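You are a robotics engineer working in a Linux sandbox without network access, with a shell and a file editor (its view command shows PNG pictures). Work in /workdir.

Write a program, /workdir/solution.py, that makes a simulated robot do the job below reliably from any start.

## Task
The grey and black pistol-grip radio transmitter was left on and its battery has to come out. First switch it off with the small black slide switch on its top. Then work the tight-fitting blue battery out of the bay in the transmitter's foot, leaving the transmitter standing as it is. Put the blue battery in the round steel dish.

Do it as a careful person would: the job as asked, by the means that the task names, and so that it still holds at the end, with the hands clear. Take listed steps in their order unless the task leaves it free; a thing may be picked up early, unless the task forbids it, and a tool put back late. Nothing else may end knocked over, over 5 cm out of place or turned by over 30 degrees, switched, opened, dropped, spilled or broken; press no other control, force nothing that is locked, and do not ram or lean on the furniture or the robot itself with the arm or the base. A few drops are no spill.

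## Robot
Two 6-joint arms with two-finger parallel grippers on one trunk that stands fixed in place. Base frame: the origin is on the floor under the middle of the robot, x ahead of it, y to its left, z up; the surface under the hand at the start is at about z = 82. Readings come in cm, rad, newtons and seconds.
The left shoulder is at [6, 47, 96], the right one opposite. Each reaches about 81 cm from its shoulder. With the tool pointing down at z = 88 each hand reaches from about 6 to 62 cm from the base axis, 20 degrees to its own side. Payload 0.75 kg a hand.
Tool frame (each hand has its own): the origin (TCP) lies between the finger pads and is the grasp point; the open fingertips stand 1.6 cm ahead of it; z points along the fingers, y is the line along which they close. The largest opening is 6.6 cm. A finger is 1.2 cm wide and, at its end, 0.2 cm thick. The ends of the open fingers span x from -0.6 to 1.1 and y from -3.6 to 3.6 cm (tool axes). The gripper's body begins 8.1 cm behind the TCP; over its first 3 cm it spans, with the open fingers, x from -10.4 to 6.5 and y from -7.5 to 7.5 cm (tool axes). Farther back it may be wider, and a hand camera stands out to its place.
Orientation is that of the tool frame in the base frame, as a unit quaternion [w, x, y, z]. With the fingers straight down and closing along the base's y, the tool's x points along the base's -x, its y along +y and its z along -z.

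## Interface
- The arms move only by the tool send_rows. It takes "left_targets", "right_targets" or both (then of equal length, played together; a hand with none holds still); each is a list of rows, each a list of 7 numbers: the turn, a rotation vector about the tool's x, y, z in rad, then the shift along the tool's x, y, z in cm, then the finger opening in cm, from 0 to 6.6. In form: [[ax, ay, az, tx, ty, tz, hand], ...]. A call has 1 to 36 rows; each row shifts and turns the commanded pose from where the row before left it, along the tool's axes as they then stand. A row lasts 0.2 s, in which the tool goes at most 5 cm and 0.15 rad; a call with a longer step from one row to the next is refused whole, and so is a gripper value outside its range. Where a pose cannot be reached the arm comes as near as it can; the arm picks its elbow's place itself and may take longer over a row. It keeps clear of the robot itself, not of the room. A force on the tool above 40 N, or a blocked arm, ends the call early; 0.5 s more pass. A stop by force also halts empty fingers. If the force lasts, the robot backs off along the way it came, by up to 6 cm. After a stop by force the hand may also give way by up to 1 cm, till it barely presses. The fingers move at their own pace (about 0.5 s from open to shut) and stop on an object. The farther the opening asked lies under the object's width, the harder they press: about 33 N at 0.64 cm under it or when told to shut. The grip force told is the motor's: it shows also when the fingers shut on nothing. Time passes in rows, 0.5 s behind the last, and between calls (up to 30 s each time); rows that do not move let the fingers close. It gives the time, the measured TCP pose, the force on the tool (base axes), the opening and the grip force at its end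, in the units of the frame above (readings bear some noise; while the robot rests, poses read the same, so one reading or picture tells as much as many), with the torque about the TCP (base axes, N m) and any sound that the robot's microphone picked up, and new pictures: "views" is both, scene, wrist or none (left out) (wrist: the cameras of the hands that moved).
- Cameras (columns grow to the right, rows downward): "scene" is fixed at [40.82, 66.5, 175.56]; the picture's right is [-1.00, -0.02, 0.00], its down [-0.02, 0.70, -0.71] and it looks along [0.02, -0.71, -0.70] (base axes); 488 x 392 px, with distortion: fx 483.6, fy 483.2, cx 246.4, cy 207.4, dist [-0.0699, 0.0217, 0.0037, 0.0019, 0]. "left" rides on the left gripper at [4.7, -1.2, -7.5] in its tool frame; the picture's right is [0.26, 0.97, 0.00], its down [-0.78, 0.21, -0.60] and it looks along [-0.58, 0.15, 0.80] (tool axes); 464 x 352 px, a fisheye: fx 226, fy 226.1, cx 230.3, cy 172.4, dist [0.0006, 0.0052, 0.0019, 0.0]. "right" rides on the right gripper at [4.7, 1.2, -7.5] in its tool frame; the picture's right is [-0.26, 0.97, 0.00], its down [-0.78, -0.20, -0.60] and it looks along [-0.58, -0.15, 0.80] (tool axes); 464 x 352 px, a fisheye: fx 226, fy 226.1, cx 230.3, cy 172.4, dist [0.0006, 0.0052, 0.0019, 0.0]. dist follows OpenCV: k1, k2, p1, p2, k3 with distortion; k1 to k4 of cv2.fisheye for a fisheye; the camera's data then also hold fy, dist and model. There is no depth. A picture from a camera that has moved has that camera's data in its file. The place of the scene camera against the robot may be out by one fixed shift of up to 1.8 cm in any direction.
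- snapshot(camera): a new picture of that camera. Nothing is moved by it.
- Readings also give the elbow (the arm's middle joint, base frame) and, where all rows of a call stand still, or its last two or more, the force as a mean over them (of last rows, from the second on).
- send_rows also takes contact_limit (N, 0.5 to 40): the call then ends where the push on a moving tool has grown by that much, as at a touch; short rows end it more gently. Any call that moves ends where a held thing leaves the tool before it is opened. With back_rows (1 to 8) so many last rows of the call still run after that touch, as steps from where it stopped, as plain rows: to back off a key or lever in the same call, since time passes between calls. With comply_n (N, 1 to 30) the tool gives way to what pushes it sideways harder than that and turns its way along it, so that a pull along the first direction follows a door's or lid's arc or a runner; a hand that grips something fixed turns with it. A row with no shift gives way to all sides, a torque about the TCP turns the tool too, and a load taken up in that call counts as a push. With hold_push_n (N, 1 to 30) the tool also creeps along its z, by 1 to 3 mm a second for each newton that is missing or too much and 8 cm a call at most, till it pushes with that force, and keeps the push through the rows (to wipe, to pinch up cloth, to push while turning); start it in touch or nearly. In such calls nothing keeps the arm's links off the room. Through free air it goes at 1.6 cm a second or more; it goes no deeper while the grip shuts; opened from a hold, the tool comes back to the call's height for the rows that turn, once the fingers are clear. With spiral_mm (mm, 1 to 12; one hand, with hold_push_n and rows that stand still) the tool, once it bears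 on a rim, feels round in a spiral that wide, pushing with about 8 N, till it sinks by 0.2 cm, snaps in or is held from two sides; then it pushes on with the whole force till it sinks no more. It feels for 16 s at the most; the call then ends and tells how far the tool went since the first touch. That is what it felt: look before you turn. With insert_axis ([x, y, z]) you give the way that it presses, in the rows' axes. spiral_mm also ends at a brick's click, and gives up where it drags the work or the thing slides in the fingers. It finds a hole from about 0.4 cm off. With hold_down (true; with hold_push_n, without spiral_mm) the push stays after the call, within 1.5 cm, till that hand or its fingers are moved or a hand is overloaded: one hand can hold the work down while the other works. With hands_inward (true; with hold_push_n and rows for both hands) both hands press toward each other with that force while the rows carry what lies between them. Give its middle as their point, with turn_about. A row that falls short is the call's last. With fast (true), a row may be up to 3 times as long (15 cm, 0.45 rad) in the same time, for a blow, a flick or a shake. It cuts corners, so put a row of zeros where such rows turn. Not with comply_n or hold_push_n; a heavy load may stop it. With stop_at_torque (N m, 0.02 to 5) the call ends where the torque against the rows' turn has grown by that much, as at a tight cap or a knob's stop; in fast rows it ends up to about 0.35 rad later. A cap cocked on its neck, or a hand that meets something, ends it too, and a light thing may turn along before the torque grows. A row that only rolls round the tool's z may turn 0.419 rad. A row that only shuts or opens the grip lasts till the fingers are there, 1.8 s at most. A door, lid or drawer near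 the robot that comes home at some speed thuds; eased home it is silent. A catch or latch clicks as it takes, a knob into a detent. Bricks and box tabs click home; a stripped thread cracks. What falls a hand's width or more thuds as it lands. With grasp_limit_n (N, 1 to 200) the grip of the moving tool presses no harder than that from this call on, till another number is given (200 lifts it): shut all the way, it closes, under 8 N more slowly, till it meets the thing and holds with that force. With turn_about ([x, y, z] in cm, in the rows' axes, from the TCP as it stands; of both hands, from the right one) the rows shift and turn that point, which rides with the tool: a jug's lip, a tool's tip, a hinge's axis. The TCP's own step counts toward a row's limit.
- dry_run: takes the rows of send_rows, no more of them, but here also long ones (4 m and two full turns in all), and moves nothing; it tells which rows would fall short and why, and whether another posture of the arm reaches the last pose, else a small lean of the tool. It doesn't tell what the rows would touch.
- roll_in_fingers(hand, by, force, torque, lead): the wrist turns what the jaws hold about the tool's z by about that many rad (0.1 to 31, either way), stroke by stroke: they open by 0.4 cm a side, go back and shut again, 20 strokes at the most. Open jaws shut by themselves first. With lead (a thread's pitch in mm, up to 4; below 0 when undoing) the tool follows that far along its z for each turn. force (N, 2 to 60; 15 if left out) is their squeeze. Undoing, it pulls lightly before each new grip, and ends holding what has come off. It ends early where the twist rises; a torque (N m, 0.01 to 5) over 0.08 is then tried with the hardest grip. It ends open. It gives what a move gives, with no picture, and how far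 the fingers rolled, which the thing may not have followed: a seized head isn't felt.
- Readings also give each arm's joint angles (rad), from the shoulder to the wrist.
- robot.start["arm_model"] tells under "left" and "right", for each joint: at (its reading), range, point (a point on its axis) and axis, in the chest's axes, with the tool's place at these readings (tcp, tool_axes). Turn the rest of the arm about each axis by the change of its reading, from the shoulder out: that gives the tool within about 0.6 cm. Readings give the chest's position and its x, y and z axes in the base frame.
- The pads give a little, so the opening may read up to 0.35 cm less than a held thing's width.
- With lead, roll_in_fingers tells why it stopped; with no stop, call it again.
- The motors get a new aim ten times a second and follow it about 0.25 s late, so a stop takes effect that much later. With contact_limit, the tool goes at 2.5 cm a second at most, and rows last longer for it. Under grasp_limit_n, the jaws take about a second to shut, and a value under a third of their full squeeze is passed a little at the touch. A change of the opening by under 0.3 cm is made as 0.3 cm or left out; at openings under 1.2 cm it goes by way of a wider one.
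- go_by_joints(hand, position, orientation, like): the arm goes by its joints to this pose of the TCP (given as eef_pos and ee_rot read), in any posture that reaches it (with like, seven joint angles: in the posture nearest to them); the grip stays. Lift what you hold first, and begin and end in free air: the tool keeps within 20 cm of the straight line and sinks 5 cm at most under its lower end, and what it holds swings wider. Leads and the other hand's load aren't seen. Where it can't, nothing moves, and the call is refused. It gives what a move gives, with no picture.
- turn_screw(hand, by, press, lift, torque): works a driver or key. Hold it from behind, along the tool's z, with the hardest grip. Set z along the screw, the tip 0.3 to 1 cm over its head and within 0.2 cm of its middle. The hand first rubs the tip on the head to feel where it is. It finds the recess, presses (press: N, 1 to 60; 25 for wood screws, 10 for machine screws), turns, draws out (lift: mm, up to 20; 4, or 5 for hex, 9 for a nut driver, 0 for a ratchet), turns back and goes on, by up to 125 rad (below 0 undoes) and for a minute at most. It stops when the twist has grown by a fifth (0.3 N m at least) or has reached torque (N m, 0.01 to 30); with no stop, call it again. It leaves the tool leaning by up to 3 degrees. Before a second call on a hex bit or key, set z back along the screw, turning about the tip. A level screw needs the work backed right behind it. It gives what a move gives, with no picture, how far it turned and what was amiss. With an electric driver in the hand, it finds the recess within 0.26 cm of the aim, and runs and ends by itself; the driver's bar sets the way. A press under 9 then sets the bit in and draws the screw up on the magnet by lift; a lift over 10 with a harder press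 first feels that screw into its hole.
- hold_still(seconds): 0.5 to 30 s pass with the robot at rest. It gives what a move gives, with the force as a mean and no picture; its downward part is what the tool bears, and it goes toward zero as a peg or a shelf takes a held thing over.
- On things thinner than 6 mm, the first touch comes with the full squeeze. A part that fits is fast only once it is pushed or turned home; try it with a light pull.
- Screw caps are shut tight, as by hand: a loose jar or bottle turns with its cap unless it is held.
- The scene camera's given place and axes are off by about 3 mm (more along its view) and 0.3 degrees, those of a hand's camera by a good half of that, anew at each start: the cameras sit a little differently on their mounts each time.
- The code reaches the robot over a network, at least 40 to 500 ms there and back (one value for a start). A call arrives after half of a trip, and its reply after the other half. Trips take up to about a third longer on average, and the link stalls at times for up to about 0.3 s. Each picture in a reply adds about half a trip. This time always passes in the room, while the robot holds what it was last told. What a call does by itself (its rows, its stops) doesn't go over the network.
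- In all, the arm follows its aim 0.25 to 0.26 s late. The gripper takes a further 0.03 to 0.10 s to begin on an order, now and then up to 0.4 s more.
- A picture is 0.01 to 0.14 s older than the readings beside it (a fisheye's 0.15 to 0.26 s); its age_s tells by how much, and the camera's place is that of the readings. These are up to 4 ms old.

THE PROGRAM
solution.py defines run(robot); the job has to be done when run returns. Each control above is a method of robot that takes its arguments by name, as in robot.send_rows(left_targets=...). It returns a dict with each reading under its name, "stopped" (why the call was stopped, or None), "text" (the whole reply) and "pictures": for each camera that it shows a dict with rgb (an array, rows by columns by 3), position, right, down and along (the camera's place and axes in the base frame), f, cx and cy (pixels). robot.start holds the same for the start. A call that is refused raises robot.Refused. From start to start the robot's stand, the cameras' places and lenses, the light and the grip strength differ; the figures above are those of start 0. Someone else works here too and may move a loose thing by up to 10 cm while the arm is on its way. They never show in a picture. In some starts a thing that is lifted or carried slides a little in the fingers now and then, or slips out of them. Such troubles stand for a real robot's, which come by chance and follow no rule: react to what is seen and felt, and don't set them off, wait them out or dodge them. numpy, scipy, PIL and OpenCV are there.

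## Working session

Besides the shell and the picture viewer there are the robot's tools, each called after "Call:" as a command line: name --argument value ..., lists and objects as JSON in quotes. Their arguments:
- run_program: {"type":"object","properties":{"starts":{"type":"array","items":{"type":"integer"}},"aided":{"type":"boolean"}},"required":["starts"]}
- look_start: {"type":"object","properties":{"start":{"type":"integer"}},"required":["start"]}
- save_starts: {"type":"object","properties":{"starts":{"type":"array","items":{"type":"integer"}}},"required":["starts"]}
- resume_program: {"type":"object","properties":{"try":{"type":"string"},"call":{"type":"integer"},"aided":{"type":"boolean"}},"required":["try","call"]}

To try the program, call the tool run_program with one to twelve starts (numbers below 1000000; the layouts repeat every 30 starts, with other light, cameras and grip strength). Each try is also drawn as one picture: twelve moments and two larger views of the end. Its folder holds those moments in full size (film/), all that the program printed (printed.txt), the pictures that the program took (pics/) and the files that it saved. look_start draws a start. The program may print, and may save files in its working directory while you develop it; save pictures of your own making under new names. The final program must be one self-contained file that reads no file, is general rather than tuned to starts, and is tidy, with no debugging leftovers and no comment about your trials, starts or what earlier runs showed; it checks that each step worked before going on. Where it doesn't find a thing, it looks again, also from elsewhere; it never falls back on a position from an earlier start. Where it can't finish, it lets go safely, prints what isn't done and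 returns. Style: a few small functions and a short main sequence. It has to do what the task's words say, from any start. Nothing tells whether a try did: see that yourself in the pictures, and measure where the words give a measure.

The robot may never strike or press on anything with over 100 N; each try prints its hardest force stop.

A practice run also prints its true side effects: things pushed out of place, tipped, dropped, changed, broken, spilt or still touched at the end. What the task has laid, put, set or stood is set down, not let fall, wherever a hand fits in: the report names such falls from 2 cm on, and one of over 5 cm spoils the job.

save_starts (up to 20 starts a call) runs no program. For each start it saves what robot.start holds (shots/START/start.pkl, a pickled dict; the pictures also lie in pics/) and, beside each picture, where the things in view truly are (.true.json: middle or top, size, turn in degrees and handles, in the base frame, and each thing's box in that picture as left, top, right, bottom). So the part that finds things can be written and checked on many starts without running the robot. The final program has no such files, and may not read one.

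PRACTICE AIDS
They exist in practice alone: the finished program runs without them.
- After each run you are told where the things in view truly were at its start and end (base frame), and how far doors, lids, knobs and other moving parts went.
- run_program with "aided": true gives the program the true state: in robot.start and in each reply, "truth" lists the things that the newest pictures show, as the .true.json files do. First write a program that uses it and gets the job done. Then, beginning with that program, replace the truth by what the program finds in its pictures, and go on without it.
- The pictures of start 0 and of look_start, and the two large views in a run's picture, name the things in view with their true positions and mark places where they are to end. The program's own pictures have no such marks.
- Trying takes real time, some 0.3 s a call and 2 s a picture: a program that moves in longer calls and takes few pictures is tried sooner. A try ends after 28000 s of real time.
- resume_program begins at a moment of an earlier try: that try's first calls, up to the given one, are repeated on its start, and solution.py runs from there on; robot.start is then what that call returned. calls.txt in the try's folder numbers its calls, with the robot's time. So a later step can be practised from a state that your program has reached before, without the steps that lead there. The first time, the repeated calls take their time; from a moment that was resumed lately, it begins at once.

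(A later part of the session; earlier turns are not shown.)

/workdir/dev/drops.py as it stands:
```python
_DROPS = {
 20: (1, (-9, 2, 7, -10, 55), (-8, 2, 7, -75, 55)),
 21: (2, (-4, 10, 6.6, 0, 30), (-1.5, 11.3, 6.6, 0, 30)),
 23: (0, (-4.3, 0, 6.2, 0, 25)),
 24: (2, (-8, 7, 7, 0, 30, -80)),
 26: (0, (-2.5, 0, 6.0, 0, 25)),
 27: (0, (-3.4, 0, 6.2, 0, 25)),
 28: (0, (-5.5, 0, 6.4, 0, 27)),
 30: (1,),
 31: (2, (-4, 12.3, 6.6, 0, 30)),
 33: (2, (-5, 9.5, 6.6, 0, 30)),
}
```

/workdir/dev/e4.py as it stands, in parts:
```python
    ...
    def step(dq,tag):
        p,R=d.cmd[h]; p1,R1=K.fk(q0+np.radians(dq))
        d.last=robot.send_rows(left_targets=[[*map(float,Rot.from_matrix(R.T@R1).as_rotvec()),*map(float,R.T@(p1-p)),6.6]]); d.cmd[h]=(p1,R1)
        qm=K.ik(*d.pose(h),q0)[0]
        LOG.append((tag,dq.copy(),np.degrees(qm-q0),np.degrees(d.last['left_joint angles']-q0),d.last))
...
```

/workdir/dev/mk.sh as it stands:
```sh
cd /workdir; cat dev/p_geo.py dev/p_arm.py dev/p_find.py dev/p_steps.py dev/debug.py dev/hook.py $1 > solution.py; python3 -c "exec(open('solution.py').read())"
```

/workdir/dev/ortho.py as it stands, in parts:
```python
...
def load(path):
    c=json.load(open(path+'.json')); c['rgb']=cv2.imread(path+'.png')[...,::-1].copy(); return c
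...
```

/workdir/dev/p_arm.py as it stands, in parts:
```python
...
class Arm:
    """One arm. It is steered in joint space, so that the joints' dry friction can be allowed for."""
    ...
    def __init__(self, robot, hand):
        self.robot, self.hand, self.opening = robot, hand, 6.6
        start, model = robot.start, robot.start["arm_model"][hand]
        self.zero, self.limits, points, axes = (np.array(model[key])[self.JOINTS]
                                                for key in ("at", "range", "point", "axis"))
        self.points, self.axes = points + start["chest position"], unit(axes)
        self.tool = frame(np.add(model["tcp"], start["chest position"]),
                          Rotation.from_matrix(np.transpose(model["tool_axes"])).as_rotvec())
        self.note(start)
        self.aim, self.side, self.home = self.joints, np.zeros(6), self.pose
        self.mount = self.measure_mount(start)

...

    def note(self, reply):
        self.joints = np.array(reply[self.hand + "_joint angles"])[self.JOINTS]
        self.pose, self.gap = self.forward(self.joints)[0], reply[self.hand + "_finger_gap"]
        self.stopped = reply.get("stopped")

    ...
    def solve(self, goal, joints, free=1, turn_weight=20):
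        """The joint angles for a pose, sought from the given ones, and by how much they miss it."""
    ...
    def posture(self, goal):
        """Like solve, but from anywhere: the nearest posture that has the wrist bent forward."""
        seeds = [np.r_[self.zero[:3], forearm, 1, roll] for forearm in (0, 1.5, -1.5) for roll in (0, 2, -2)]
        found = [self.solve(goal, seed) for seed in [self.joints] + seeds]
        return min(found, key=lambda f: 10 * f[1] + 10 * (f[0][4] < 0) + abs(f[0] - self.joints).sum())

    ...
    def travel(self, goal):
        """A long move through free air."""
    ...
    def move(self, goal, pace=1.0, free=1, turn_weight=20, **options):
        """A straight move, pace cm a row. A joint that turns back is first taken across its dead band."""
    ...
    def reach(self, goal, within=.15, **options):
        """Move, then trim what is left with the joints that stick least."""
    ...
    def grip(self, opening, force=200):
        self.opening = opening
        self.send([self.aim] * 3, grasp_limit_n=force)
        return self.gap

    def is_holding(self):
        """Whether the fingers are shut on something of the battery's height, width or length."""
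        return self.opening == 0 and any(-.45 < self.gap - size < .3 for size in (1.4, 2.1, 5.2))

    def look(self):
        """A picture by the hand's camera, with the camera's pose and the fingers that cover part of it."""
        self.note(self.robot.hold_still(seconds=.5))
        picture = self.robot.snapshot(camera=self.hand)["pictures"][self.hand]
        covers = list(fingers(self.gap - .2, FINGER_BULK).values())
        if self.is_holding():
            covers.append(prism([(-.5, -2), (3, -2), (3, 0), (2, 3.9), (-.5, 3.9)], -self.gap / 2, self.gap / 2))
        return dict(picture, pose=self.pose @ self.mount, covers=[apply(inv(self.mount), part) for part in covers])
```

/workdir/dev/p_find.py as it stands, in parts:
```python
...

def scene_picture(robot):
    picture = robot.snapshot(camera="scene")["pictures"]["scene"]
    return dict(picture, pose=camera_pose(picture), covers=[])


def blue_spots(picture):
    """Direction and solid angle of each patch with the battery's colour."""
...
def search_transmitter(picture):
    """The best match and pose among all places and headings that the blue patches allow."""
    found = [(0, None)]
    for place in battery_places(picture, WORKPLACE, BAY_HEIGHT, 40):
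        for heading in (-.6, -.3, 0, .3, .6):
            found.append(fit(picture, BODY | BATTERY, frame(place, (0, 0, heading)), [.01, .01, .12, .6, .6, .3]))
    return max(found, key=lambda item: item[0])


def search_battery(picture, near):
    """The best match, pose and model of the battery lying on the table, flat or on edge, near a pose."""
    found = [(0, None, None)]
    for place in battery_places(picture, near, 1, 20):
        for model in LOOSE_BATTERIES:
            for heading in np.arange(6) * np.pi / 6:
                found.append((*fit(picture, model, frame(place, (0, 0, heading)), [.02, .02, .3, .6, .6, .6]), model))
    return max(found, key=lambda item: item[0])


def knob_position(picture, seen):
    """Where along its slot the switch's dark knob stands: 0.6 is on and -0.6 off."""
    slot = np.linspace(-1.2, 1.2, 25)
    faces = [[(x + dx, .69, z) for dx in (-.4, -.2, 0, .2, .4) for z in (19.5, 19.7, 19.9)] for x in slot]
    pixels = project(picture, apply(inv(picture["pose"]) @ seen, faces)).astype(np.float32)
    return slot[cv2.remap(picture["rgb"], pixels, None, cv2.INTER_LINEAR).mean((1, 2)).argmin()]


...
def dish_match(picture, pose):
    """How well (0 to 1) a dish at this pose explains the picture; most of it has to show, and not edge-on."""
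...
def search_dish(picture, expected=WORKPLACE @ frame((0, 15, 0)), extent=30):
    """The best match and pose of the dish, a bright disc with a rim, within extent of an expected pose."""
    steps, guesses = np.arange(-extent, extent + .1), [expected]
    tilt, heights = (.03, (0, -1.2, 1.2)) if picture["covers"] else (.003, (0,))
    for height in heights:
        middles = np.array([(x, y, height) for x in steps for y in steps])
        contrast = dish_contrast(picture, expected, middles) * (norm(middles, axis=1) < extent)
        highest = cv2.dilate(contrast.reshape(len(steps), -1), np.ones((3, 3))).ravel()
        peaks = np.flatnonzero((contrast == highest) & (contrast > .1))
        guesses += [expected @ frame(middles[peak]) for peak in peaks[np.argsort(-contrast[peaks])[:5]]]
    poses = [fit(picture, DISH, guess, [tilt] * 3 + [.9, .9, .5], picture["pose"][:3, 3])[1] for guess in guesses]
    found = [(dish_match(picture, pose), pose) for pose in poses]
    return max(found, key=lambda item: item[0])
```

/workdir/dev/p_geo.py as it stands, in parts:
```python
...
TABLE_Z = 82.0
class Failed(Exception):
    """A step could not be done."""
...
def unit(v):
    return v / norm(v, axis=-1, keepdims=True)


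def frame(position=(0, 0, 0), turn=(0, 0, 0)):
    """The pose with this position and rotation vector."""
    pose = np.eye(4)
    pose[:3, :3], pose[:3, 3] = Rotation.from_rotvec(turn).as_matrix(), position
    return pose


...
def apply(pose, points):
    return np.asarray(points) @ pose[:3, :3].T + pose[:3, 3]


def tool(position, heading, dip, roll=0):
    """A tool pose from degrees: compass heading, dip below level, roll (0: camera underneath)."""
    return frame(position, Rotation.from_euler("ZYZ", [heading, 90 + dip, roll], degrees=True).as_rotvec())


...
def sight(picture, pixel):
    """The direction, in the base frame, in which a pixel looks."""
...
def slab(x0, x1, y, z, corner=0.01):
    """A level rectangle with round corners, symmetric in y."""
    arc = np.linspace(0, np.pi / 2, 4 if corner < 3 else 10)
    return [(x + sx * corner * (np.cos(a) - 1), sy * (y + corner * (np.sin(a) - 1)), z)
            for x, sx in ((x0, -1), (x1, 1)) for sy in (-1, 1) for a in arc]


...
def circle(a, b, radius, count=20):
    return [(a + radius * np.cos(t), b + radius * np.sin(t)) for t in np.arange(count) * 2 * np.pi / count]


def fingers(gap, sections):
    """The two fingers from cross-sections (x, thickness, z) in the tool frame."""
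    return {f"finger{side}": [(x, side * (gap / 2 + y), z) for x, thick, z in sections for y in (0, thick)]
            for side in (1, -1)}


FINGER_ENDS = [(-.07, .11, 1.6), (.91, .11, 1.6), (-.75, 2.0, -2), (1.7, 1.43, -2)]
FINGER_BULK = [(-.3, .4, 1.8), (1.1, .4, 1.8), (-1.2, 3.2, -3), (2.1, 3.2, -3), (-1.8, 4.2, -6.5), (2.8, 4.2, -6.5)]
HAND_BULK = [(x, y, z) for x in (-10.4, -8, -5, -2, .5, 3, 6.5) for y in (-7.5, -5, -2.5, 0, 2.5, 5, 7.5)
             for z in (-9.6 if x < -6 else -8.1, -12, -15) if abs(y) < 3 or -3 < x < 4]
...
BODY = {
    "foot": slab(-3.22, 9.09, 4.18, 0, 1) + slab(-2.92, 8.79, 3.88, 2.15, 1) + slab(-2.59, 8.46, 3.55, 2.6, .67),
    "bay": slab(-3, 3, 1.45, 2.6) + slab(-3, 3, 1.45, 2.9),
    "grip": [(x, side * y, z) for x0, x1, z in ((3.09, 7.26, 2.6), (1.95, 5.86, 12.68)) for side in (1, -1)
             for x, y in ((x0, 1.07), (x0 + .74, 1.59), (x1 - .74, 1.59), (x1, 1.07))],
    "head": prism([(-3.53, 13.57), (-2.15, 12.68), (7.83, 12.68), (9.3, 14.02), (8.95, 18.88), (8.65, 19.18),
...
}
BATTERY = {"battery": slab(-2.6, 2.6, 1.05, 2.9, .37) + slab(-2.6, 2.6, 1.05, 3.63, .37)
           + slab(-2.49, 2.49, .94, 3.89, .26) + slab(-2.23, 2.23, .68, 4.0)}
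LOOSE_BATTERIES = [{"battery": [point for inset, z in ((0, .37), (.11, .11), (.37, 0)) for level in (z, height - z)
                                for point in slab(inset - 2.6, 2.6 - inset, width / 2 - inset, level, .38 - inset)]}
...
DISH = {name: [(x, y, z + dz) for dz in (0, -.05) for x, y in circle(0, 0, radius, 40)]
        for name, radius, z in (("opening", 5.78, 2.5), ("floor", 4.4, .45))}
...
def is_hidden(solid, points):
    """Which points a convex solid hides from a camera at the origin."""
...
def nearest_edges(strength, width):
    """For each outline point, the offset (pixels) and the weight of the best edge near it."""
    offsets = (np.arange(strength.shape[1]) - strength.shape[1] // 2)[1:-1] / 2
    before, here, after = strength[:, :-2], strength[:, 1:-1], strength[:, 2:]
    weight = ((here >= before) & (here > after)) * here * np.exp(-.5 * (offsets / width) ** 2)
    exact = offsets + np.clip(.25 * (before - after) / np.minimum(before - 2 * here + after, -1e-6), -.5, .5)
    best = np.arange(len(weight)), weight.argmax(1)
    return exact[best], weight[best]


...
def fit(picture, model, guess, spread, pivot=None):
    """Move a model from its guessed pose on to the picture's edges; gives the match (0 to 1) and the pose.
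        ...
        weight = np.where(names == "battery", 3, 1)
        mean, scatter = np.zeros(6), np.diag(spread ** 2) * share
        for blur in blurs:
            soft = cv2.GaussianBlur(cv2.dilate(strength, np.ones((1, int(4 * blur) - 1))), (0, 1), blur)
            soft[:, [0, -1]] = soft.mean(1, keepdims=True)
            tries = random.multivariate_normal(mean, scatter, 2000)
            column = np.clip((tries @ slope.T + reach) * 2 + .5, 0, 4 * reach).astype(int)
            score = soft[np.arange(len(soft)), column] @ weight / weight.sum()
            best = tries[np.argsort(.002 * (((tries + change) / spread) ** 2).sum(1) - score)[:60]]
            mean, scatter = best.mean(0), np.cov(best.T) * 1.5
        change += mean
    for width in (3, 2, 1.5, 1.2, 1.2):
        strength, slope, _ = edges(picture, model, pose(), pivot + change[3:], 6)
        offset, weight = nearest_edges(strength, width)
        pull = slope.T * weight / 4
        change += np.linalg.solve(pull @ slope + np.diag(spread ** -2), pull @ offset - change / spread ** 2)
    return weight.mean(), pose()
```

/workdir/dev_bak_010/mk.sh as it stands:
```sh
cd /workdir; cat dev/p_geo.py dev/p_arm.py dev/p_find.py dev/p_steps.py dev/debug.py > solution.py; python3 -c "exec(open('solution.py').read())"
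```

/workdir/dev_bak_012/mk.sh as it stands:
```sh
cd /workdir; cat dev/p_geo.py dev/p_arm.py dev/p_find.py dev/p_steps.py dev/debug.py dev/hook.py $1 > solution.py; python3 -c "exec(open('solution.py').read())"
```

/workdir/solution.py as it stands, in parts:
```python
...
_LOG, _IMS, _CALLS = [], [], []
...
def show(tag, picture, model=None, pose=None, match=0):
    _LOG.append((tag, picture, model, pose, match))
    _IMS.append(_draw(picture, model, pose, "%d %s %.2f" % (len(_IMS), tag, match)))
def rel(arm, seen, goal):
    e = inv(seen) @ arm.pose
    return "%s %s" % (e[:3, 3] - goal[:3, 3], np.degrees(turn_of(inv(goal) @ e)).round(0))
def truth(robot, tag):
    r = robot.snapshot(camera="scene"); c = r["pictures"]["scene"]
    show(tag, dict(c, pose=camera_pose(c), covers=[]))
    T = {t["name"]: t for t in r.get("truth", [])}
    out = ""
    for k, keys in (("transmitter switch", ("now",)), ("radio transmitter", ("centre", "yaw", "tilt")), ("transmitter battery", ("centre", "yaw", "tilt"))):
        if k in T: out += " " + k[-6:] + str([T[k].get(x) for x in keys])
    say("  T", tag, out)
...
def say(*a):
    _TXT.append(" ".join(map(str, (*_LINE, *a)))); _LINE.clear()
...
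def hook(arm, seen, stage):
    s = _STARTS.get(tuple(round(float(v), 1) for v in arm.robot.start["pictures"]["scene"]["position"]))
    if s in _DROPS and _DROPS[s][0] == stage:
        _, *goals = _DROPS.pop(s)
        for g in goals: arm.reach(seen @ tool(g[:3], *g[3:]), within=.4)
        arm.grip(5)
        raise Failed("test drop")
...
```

```bash
cd /workdir && python3 - <<'E'
def sub(path, old, new, n=1):
    s=open(path).read(); assert s.count(old)==n,(path,old,s.count(old)); open(path,'w').write(s.replace(old,new))
sub('dev/p_arm.py','''        return dict(picture, pose=self.pose @ self.mount, covers=[apply(inv(self.mount), part) for part in covers])
''','''        covers = [apply(inv(self.mount), part) for part in covers]
        self.picture = dict(picture, pose=self.pose @ self.mount, covers=covers)
        return self.picture
''')
sub('dev/p_arm.py','''        self.robot, self.hand, self.opening = robot, hand, 6.6
''','''        self.robot, self.hand, self.opening, self.picture = robot, hand, 6.6, None
''')
sub('dev/p_arm.py','self.note(','self.read(',3)
sub('dev/p_arm.py','def note(self, reply)','def read(self, reply)')
sub('dev/p_find.py','''    """The best match, pose and model of the battery lying on the table, flat or on edge, near a pose."""
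    found = [(0, None, None)]
    for place in battery_places(picture, near, 1, 20):
        for model in LOOSE_BATTERIES:
            for heading in np.arange(6) * np.pi / 6:
                found.append((*fit(picture, model, frame(place, (0, 0, heading)), [.02, .02, .3, .6, .6, .6]), model))
    return max(found, key=lambda item: item[0])
''','''    """The best match and pose of the battery lying on the table, flat or on edge, near a pose."""
    return best(fit(picture, model, frame(place, (0, 0, heading)), [.02, .02, .3, .6, .6, .6])
                for place in battery_places(picture, near, 1, 20)
                for model in LOOSE_BATTERIES for heading in np.arange(6) * np.pi / 6)
''')
sub('dev/p_find.py','''    found = [(0, None)]
    for place in battery_places(picture, WORKPLACE, BAY_HEIGHT, 40):
        for heading in (-.6, -.3, 0, .3, .6):
            found.append(fit(picture, BODY | BATTERY, frame(place, (0, 0, heading)), [.01, .01, .12, .6, .6, .3]))
    return max(found, key=lambda item: item[0])
''','''    return best(fit(picture, TRANSMITTER, frame(place, (0, 0, heading)), [.01, .01, .12, .6, .6, .3])
                for place in battery_places(picture, WORKPLACE, BAY_HEIGHT, 40) for heading in (-.6, -.3, 0, .3, .6))
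''')
sub('dev/p_find.py','''    found = [(dish_match(picture, pose), pose) for pose in poses]
    return max(found, key=lambda item: item[0])
''','''    return best((dish_match(picture, pose), pose) for pose in poses)
''')
sub('dev/p_find.py','''def scene_picture(robot):''','''def best(found):
    """Of pairs of match and pose, the one that matches best."""
    return max(found, key=lambda item: item[0], default=(0, None))


def scene_picture(robot):''')
sub('dev/p_geo.py','''BATTERY = {"battery": slab(-2.6, 2.6, 1.05, 2.9, .37) + slab(-2.6, 2.6, 1.05, 3.63, .37)
           + slab(-2.49, 2.49, .94, 3.89, .26) + slab(-2.23, 2.23, .68, 4.0)}
''','''TRANSMITTER = BODY | {"battery": slab(-2.6, 2.6, 1.05, 2.9, .37) + slab(-2.6, 2.6, 1.05, 3.63, .37)
                      + slab(-2.49, 2.49, .94, 3.89, .26) + slab(-2.23, 2.23, .68, 4.0)}
''')
sub('dev/p_geo.py','''            best = tries[np.argsort(.002 * (((tries + change) / spread) ** 2).sum(1) - score)[:60]]
            mean, scatter = best.mean(0), np.cov(best.T) * 1.5
''','''            kept = tries[np.argsort(.002 * (((tries + change) / spread) ** 2).sum(1) - score)[:60]]
            mean, scatter = kept.mean(0), np.cov(kept.T) * 1.5
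''')
sub('dev/p_geo.py','''    best = np.arange(len(weight)), weight.argmax(1)
    return exact[best], weight[best]
''','''    peak = np.arange(len(weight)), weight.argmax(1)
    return exact[peak], weight[peak]
''')
E
cat > dev/p_steps.py <<'E'


def upright(pose):
    return frame(pose[:3, 3], (0, 0, np.arctan2(pose[1, 0], pose[0, 0])))


def on_table(pose):
    return frame((0, 0, TABLE_Z - pose[2, 3])) @ upright(pose)


def views(arm):
    """Pictures of the table: the scene camera's, then also the hand's from one lookout after another."""
    side = 1 if arm.hand == "left" else -1
    yield scene_picture(arm.robot)
    for x, y, z, heading in ((28, 25, 116, -25), (28, 8, 116, 0), (32, 35, 114, -35)):
        arm.travel(tool((x, side * y, z), side * heading, 68))
        yield scene_picture(arm.robot)
        yield arm.look()


def find(arm, search, name):
    for picture in views(arm):
        match, pose = search(picture)
        note("find " + name, picture, None, pose, match)
        if match > .58:
            return on_table(pose)
    raise Failed(f"the {name} is not to be seen")


def aimed_at_blue(picture, guess, height):
    """The guess, swung about the camera so that its point at this height lies on each blue patch near it."""
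    eye = picture["pose"][:3, 3]
    expected = unit(apply(guess, (0, 0, height)) - eye)
    return [frame(eye, np.cross(expected, direction)) @ frame(-eye) @ guess
            for direction, _ in blue_spots(picture) if direction @ expected > .95][:4]


def see_transmitter(arm, guess, model=TRANSMITTER, rough=False):
    """Where the hand's camera sees the transmitter, which is expected near guess."""
    picture = arm.look()
    found = [fit(picture, model, guess, [.07] * 3 + [1.2] * 3 if rough else [.025] * 3 + [.4] * 3, arm.pose[:3, 3])]
    if "battery" in model and (rough or found[0][0] < .5):
        for aimed in aimed_at_blue(picture, guess, BAY_HEIGHT):
            pivot = apply(aimed, (0, 0, BAY_HEIGHT))
            for roll in (0, -.1, .1):
                rolled = frame(pivot, roll * unit(pivot - picture["pose"][:3, 3])) @ frame(-pivot) @ aimed
                found.append(fit(picture, model, rolled, [.06] * 3 + [.8] * 3, pivot))
    match, pose = best(found)
    note("rough" if rough else "fine", picture, model, pose, match, arm, guess)
    if match < (.55 if rough else .45) or norm((pose - guess)[:3, 3]) > (8 if rough else 2.5):
        raise Failed("the transmitter is not where it was expected")
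    return pose


def see_battery(arm, guess, rough=False):
    """Where the hand's camera sees the loose battery, which is expected near guess."""
    picture = arm.look()
    match, pose = best(fit(picture, model, upright(start), [.04, .04, .15] + [1 if rough else .5] * 3)
                       for start in [guess, *aimed_at_blue(picture, guess, .8)] for model in LOOSE_BATTERIES)
    note("loose", picture, LOOSE_BATTERIES[0], pose, match, arm, guess)
    if match < .35 or norm((pose - guess)[:3, 3]) > (4 if rough else 2):
        raise Failed("the battery is not where it was expected")
    return pose


def see_dish(arm, guess):
    """Where the hand's camera sees the dish; the hand rises and draws back if it does not show."""
    for up, back in ((2.5, 1), (1, 5), (3, 2), (0, 0)):
        match, pose = search_dish(arm.look(), guess, 13)
        note("dish", arm.picture, DISH, pose, match, arm, guess)
        if match > .5:
            return pose
        arm.move(frame((0, 0, up)) @ arm.pose @ frame((0, 0, -back)))
    raise Failed("the dish is not to be seen")


# ---------------------------------------------------------------- moves

def close_in(arm, see, seen, goal, offsets):
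    """Bring the tool to a goal in a seen thing's frame by way of the offsets, looking after every move."""
    for offset in offsets:
        target, allowed = frame(offset) @ goal, max(.35, .2 * norm(offset))
        for _ in range(4):
            arm.reach(seen @ target, within=allowed / 2.5)
            seen = see(arm, seen)
            miss = norm(((inv(seen) @ arm.pose)[:3, 3] - target[:3, 3]) * [1, 1, 2])
            if miss < allowed:
                break
        say("  at", rel(arm, seen, target))
        if miss > 2.5 * allowed:
            raise Failed("the hand does not get there")
    return seen


def let_go(arm):
    """Set down what the fingers carry, open them and draw the hand back."""
    if arm.is_holding():
        arm.move(frame((0, 0, -.5)) @ arm.pose)
        arm.move(frame((0, 0, -14)) @ arm.pose, pace=.4, contact_limit=12)
    arm.grip(np.clip(arm.gap + 2.4, 4.4, 6.6))
    arm.move(arm.pose @ frame((0, 0, -9)), pace=1.5)
    arm.grip(6.6)


def go_home(arm):
    if arm.opening == 0:
        let_go(arm)
    if arm.pose[2, 3] < TABLE_Z + 20:
        arm.move(frame((0, 0, 10)) @ arm.pose @ frame((0, 0, -5)), pace=2)
    arm.travel(arm.home)


def retry(step, arm, *arguments):
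    """Do a step; if it goes wrong, draw the hand back and begin it anew."""
    for _ in range(7):
        try:
            return step(arm, *arguments)
        except Failed as trouble:
            print(f"{step.__name__}: {trouble}")
            truth(arm.robot, "trouble")
            let_go(arm)
    raise Failed(f"{step.__name__} failed again and again")


# ---------------------------------------------------------------- the steps

# Tool poses in the transmitter's frame.
HOLD = tool((4.45, -.7, 8.5), 90, 13, -7)
PINCH = tool((-1.05, 1.19, 19.66), -90, 25, 202)
FRONT_CLEAR = tool((-16, 14, 22), 0, 30)
CARRY_HEIGHT = 6.6


def hold_transmitter(arm):
    """Take the transmitter by its grip, below the trigger and the wheel; gives its pose."""
    place = find(arm, search_transmitter, "transmitter")
    arm.travel(place @ tool((-4, -24, 20), 75, 25))
    match, newer = search_transmitter(scene_picture(arm.robot))
    place = on_table(newer) if match > .65 else place
    arm.travel(place @ tool((3, -13, 13), 90, 20))
    seen = see_transmitter(arm, place, rough=True)
    close_in(arm, see_transmitter, seen, HOLD, [(0, -7, 2), (0, -4, .5), (0, 0, 0)])
    if not 3.4 < arm.grip(0, force=25) < 4.7:
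        raise Failed("the grip is not between the fingers")
    return place


def switch_off(arm, place):
    """Pinch the knob toward the head's front face, which puts no net force on the transmitter."""
    arm.travel(place @ tool((-6, 22, 24), -65, 25))
    arm.travel(place @ tool((-2, 12, 26), -85, 25, 195))
    seen = see_transmitter(arm, place, rough=True)
    seen = close_in(arm, see_transmitter, seen, PINCH, [(0, 5, 4), (0, 1, 2.2), (0, 0, .8), (0, 0, 0)])
    arm.grip(0, force=12)
    say("  pinch gap", arm.gap, "click" in _CALLS[-1][2]["text"])
    arm.grip(6.6)
    arm.reach(seen @ frame((0, 1, 2.5)) @ PINCH, within=.5)
    seen = see_transmitter(arm, seen)
    say("  knob", round(knob_position(arm.picture, seen), 1))
    if knob_position(arm.picture, seen) > -.35:
        raise Failed("the switch is not off")
    arm.move(seen @ frame((0, 8, 6)) @ PINCH, pace=2)
    arm.travel(place @ tool((-6, 16, 26), -70, 25, 180))


def bay_grasp(arm, seen):
    """The grasp above the bay's walls, turned just so far that the shoulder keeps off its limit."""
    for skew in range(0, -11, -2):
        grasp = tool((-.7, 0, 4.65), skew, 25)
        if arm.solve(seen @ grasp, arm.joints)[0][1] < arm.limits[1, 1] - .1:
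            break
    say("  skew", skew)
    return grasp


def pull_battery(arm, seen):
    """Grip the battery, ease it up out of the bay and draw it out under the trigger; gives the transmitter's pose."""
    grasp = bay_grasp(arm, seen)
    arm.grip(4.4)
    seen = close_in(arm, see_transmitter, seen, grasp, [(-7, 0, 3), (-3, 0, 1.5), (0, 0, .6), (0, 0, 0)])
    arm.grip(0)
    say("  take gap", arm.gap)
    for _ in range(8):
        if not arm.is_holding():
            raise Failed("the battery is not between the fingers")
        arm.move(frame(seen[:3, 2] * .6) @ arm.pose, pace=.3)
        seen = see_transmitter(arm, seen, BODY)
        say("  lift", rel(arm, seen, grasp), arm.gap)
        if (inv(seen) @ arm.pose)[2, 3] > grasp[2, 3] + .9:
            break
    else:
        raise Failed("the battery does not come out")
    hook(arm, seen, 0)
    arm.move(seen @ frame((-3.5, 0, 1.6)) @ grasp)
    arm.reach(seen @ tool((-8, 0, CARRY_HEIGHT), 0, 30), within=.5)
    seen = see_transmitter(arm, seen, BODY)
    hook(arm, seen, 1)
    arm.reach(seen @ tool((-8, 7, CARRY_HEIGHT), 0, 30), within=.6)
    hook(arm, seen, 2)
    return seen


def drag_clear(arm, seen, spot):
    """Draw a battery that leans on the front of the foot away from it, and lay it on the table."""
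    grasp = tool((-5.3, apply(inv(seen), spot)[1], 3.9), 0, 30)
    seen = close_in(arm, see_transmitter, seen, grasp, [(-3, 0, 2), (0, 0, 0)])
    arm.grip(0, force=12)
    say("  drag gap", arm.gap)
    arm.move(seen @ frame((-4, 0, .3)) @ grasp)
    let_go(arm)
    truth(arm.robot, "dragged")


def find_fallen(arm, place):
    """The poses of the dish and of a battery that has slipped; no battery if that is in the dish."""
    for picture in views(arm):
        match, dish = search_dish(picture)
        note("find dish", picture, DISH, dish, match)
        if match > .58 and battery_places(picture, dish, 1.2, 4.3):
            return dish, None
        if match > .58:
            match, battery = search_battery(picture, place @ frame((-4, 8, 0)))
            note("battery", picture, LOOSE_BATTERIES[0], battery, match)
            if match > .35:
                return on_table(dish), on_table(battery)
    raise Failed("the battery is not to be seen")


def clearance(pose, opening, obstacles):
    """About how far the hand at this pose keeps from convex obstacles."""
    sections = [*np.linspace(FINGER_ENDS[:2], FINGER_ENDS[2:], 5).reshape(-1, 3), *FINGER_BULK[2:]]
    points = apply(pose, np.vstack([*fingers(opening, sections).values(), HAND_BULK]))
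    hulls = [ConvexHull(solid).equations for solid in obstacles]
    return min((points @ faces[:, :3].T + faces[:, 3]).max(1).min() for faces in hulls)


def loose_grasp(arm, battery, obstacles):
    """A grasp and opening for a loose battery: well in reach, clear of the obstacles and with the battery in sight."""
    options, corners = [], apply(battery, LOOSE_BATTERIES[0]["battery"])
    for skew, opening, cost in ((0, 4.4, 0), (-25, 6.2, .4), (25, 6.2, .4), (90, 6.6, 1)):
        for heading, dip in itertools.product((skew, skew + 180), (39, 50, 65, 80)):
            grasp = tool((0, 0, 2.2), heading, dip)
            room, eye = clearance(battery @ grasp, opening, obstacles), (battery @ grasp @ arm.mount)[:3, 3]
            hidden = np.any([is_hidden(solid - eye, corners - eye) for solid in obstacles], axis=0).mean()
            if room > -.3:
                options.append((cost + abs(dip - 46) / 100 - min(room, 2) + 4 * hidden, grasp, opening))
    for _, grasp, opening in sorted(options, key=lambda option: option[0]):
        joints, miss = arm.posture(battery @ grasp)
        if miss < .1 and joints[4] > .35 and abs(joints[:, None] - arm.limits).min() > .07:
            say("  grasp", np.degrees(Rotation.from_matrix((battery @ grasp)[:3, :3]).as_euler("ZYZ")).round(), opening, round(clearance(battery @ grasp, opening, obstacles), 1), np.degrees(joints).round())
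            return grasp, opening
    raise Failed("the battery is out of reach")


def pick_up(arm, place, dish, battery):
    """Take the battery from the table and bring it before the dish."""
    bowl = [(x, y, z) for radius, z in ((4.6, 0), (5.8, 2.5)) for x, y in circle(0, 0, radius)]
    grasp, opening = loose_grasp(arm, battery, [apply(dish, bowl)] + [apply(place, part) for part in BODY.values()])
    back, up = -grasp[:3, 2], np.array([0, 0, 1])
    arm.travel(battery @ frame(12 * back + 12 * up) @ grasp)
    arm.travel(battery @ frame(9 * back + 3 * up) @ grasp)
    seen = see_battery(arm, battery, rough=True)
    arm.grip(opening)
    close_in(arm, see_battery, seen, grasp, [5 * back + 2 * up, 2 * back + up, .7 * up, 0 * up])
    truth(arm.robot, "pick")
    arm.grip(0)
    say("  pick gap", arm.gap)
    if not arm.is_holding():
        raise Failed("the battery is not between the fingers")
    arm.move(frame(3 * up) @ arm.pose)
    arm.move(frame(4 * up) @ arm.pose @ frame((0, 0, -2)))
    for dip in (55, 30):
        arm.move(over_dish(arm, dish, 8, 10, dip))


def over_dish(arm, dish, back, height, dip):
    """A tool pose short of the dish's middle, headed so that the wrist stays bent."""
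    x, y, _ = dish[:3, 3] - arm.points[0]
    heading = np.arctan2(y, x) + np.radians(33) - np.arctan2(dish[1, 0], dish[0, 0])
    return dish @ frame(turn=(0, 0, heading)) @ tool((-back, 0, height), 0, dip)


def carry_to_dish(arm, dish, back, dip):
    """Carry the battery low over the table in short stretches, looking at the dish after each; gives its pose."""
    for _ in range(8):
        if not arm.is_holding():
            raise Failed("the battery has slipped out")
        goal = over_dish(arm, dish, back, CARRY_HEIGHT, dip)
        way = (goal - arm.pose)[:3, 3]
        arm.reach(frame(-way * max(0, 1 - 6 / norm(way))) @ goal, within=.4)
        before, dish = dish, see_dish(arm, dish)
        if norm(way) < 6 and norm((dish - before)[:3, 3]) < 1:
            return dish
    raise Failed("the hand does not get to the dish")


def put_in_dish(arm, dish):
    dish = carry_to_dish(arm, see_dish(arm, dish), 4.5, 30)
    dish = carry_to_dish(arm, dish, 1.5, 39)
    arm.reach(over_dish(arm, dish, .6, 4.6, 39), within=.3)
    arm.move(over_dish(arm, dish, .6, 2.7, 39), pace=.4)
    truth(arm.robot, "down")
    say("  gap", arm.gap)
    arm.grip(min(arm.gap + 1.8, 6.6))
    arm.move(over_dish(arm, dish, 2, 7, 39))
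    arm.move(over_dish(arm, dish, 5, 10, 39))
    arm.grip(6.6)
    dish = see_dish(arm, dish)
    if not battery_places(arm.picture, dish, 1.2, 4.3):
        raise Failed("the battery does not lie in the dish")


def move_battery(arm, place):
    """Take the battery from its bay, or from where it has fallen, and lay it in the dish."""
    arm.travel(place @ FRONT_CLEAR)
    dish = find(arm, search_dish, "dish")
    arm.travel(place @ tool((-12, 0, 11), 0, 28))
    seen = see_transmitter(arm, place, rough=True)
    if battery_places(arm.picture, seen, BAY_HEIGHT, 3.5):
        put_in_dish(arm, pull_battery(arm, seen) @ inv(place) @ dish)
        return
    for spot in battery_places(arm.picture, seen @ frame((-6, 0, 0)), BAY_HEIGHT, 2.8)[:1]:
        drag_clear(arm, seen, spot)
    arm.travel(place @ FRONT_CLEAR)
    dish, battery = find_fallen(arm, place)
    if battery is not None:
        pick_up(arm, place, dish, battery)
        put_in_dish(arm, dish)


def run(robot):
    left, right = Arm(robot, "left"), Arm(robot, "right")
    undone = "the transmitter is not switched off and the battery is still in it"
    try:
        place = retry(hold_transmitter, right)
        retry(switch_off, left, place)
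        undone = "the battery is not in the dish"
        retry(move_battery, left, place)
    except Failed as trouble:
        print(f"Not done: {undone} ({trouble}).")
    for arm in (left, right):
        try:
            go_home(arm)
        except Failed as trouble:
            print(f"The {arm.hand} hand is not back in its place: {trouble}.")
E
sh dev/mk.sh dev/drops.py
cat > dev/t29.py <<'E'
import sys,pickle
exec(open('/workdir/solution.py').read())
class A: pass
for d in sys.argv[1:]:
    LOG,C=pickle.load(open('/workdir/runs/'+d+'/log.pkl','rb'))
    guess=None;line=''
    for i,(tag,pic,model,pose,match) in enumerate(LOG):
        if tag=='battery' and pose is not None: guess=on_table(pose); rough=True; line+='\n  '; continue
        if tag in('rough','fine','loose') and len(model)==1 and guess is not None:
            r=[(*fit(pic,m,upright(s),[.04,.04,.15]+[1 if rough else .5]*3),k) for s in [guess,*aimed_at_blue(pic,guess,.8)] for k,m in enumerate(LOOSE_BATTERIES)]
            m,p,k=best(r); other=max(x[0] for x in r if x[2]!=k)
            line+='%d:%.2f(%s %.2f old %.2f)/%.1f t%.0f  '%(i,m,'FE'[k],other,match,norm((p-guess)[:3,3]),np.degrees(np.arccos(p[2,2])))
            guess=p;rough=False
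    print(d,line)
E
python3 dev/t29.py 013_start{33,30,28,31,20,23,24,27}
```

```text
013_start33 
  59:0.74(F 0.35 old 0.40)/1.9 t1  60:0.75(F 0.29 old 0.47)/0.3 t0  61:0.72(F 0.29 old 0.47)/0.2 t0  62:0.74(F 0.17 old 0.47)/0.6 t1  63:0.73(F 0.27 old 0.47)/0.2 t1  64:0.73(F 0.34 old 0.47)/0.2 t2  65:0.56(F 0.42 old 0.29)/3.7 t3  
  71:0.73(F 0.43 old 0.46)/2.1 t0  72:0.75(F 0.30 old 0.48)/0.5 t1  73:0.74(F 0.25 old 0.48)/0.5 t1  74:0.75(F 0.24 old 0.48)/0.3 t1  75:0.73(F 0.46 old 0.49)/0.2 t1  76:0.72(F 0.41 old 0.49)/0.2 t1  77:0.73(F 0.43 old 0.51)/0.0 t1  78:0.73(F 0.21 old 0.51)/0.3 t0  
013_start30 
  28:0.77(F 0.37 old 0.39)/3.4 t2  29:0.80(F 0.33 old 0.45)/0.3 t1  30:0.79(F 0.34 old 0.50)/0.4 t2  31:0.81(F 0.36 old 0.53)/0.3 t1  32:0.78(F 0.41 old 0.55)/0.3 t1  
  38:0.76(F 0.37 old 0.39)/3.4 t2  39:0.81(F 0.33 old 0.45)/0.2 t1  40:0.81(F 0.37 old 0.51)/0.4 t1  41:0.81(F 0.31 old 0.53)/0.5 t0  42:0.82(F 0.40 old 0.51)/0.1 t0  
  48:0.78(F 0.36 old 0.37)/3.3 t1  49:0.81(F 0.30 old 0.46)/0.3 t1  50:0.79(F 0.37 old 0.52)/0.3 t2  
  56:0.78(F 0.37 old 0.37)/3.3 t1  57:0.80(F 0.31 old 0.45)/0.3 t1  58:0.79(F 0.36 old 0.50)/0.3 t2  59:0.81(F 0.37 old 0.53)/0.3 t1  60:0.80(F 0.35 old 0.54)/0.2 t1  61:0.82(F 0.29 old 0.52)/0.1 t1  
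013_start28 
  28:0.75(F 0.36 old 0.41)/2.9 t1  29:0.78(F 0.31 old 0.50)/0.2 t0  30:0.79(F 0.25 old 0.51)/0.2 t0  31:0.79(F 0.49 old 0.50)/0.2 t1  32:0.78(F 0.50 old 0.50)/0.1 t1  33:0.77(F 0.48 old 0.50)/0.5 t1  
  39:0.75(F 0.44 old 0.75)/3.0 t1  40:0.78(F 0.31 old 0.78)/0.3 t0  41:0.76(F 0.40 old 0.77)/0.3 t1  42:0.70(F 0.37 old 0.71)/0.1 t1  43:0.67(F 0.36 old 0.67)/0.0 t1  
013_start31 
  29:0.61(E 0.43 old 0.59)/2.7 t0  30:0.65(E 0.37 old 0.65)/0.3 t1  31:0.65(E 0.52 old 0.64)/0.1 t1  32:0.61(E 0.57 old 0.59)/0.1 t1  33:0.59(E 0.57 old 0.60)/0.1 t1  
013_start20 
  28:0.69(F 0.29 old 0.69)/1.5 t1  29:0.69(F 0.36 old 0.70)/0.1 t1  30:0.71(F 0.31 old 0.71)/0.3 t2  31:0.68(F 0.34 old 0.68)/0.1 t2  32:0.64(F 0.30 old 0.65)/0.1 t2  
013_start23 
  
  32:0.79(F 0.32 old 0.78)/1.6 t1  33:0.80(F 0.46 old 0.79)/0.2 t1  34:0.78(F 0.40 old 0.78)/0.1 t1  35:0.75(F 0.39 old 0.75)/0.2 t1  36:0.73(F 0.39 old 0.73)/0.1 t1  
  43:0.74(F 0.33 old 0.73)/1.2 t1  44:0.76(F 0.34 old 0.75)/0.1 t1  45:0.73(F 0.39 old 0.73)/0.2 t1  46:0.68(F 0.38 old 0.68)/0.1 t1  47:0.67(F 0.36 old 0.67)/0.0 t1  
013_start24 
  28:0.77(F 0.33 old 0.76)/1.1 t1  29:0.76(F 0.26 old 0.75)/0.2 t1  30:0.72(F 0.36 old 0.72)/0.1 t1  31:0.72(F 0.37 old 0.72)/0.1 t1  32:0.64(F 0.33 old 0.64)/0.1 t1  33:0.63(F 0.33 old 0.63)/0.1 t1  34:0.59(F 0.30 old 0.58)/0.1 t0  
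013_start27 
```

```bash
cd /workdir && python3 - <<'E'
def sub(path, old, new, n=1):
    s=open(path).read(); assert s.count(old)==n,(path,old,s.count(old)); open(path,'w').write(s.replace(old,new))
sub('dev/p_steps.py','(4 if rough else 2)','(5 if rough else 2)')
sub('dev/p_steps.py','''    for dip in (55, 30):
        arm.move(over_dish(arm, dish, 8, 10, dip))
''','''    arm.move(over_dish(arm, dish, 8, 10, 55))
    arm.move(over_dish(arm, dish, 8, 7.5, 30))
''')
E
cat > dev/drops.py <<'E'
_DROPS = {
 21: (2, (-4, 10, 6.6, 0, 30), (-1.5, 11.3, 6.6, 0, 30)),
 30: (1,),
 33: (2, (-5, 9.5, 6.6, 0, 30)),
 29: (2, (-4, 11.5, 6.6, 0, 30), (-3.5, 13.2, 6.6, 0, 30)),
 32: (2, (-6, 12, 6.6, 0, 30), (-6, 16, 6.6, 10, 30)),
 36: (0, (-5, 0, 6.4, 0, 27)),
 39: (2, (-5, 10, 6.6, 5, 30), (-4, 12, 6.6, 10, 30)),
 34: (1, (-8, 2, 6.6, 0, 30, -80)),
}
E
sh dev/mk.sh dev/drops.py
```

```text
(no output)
```

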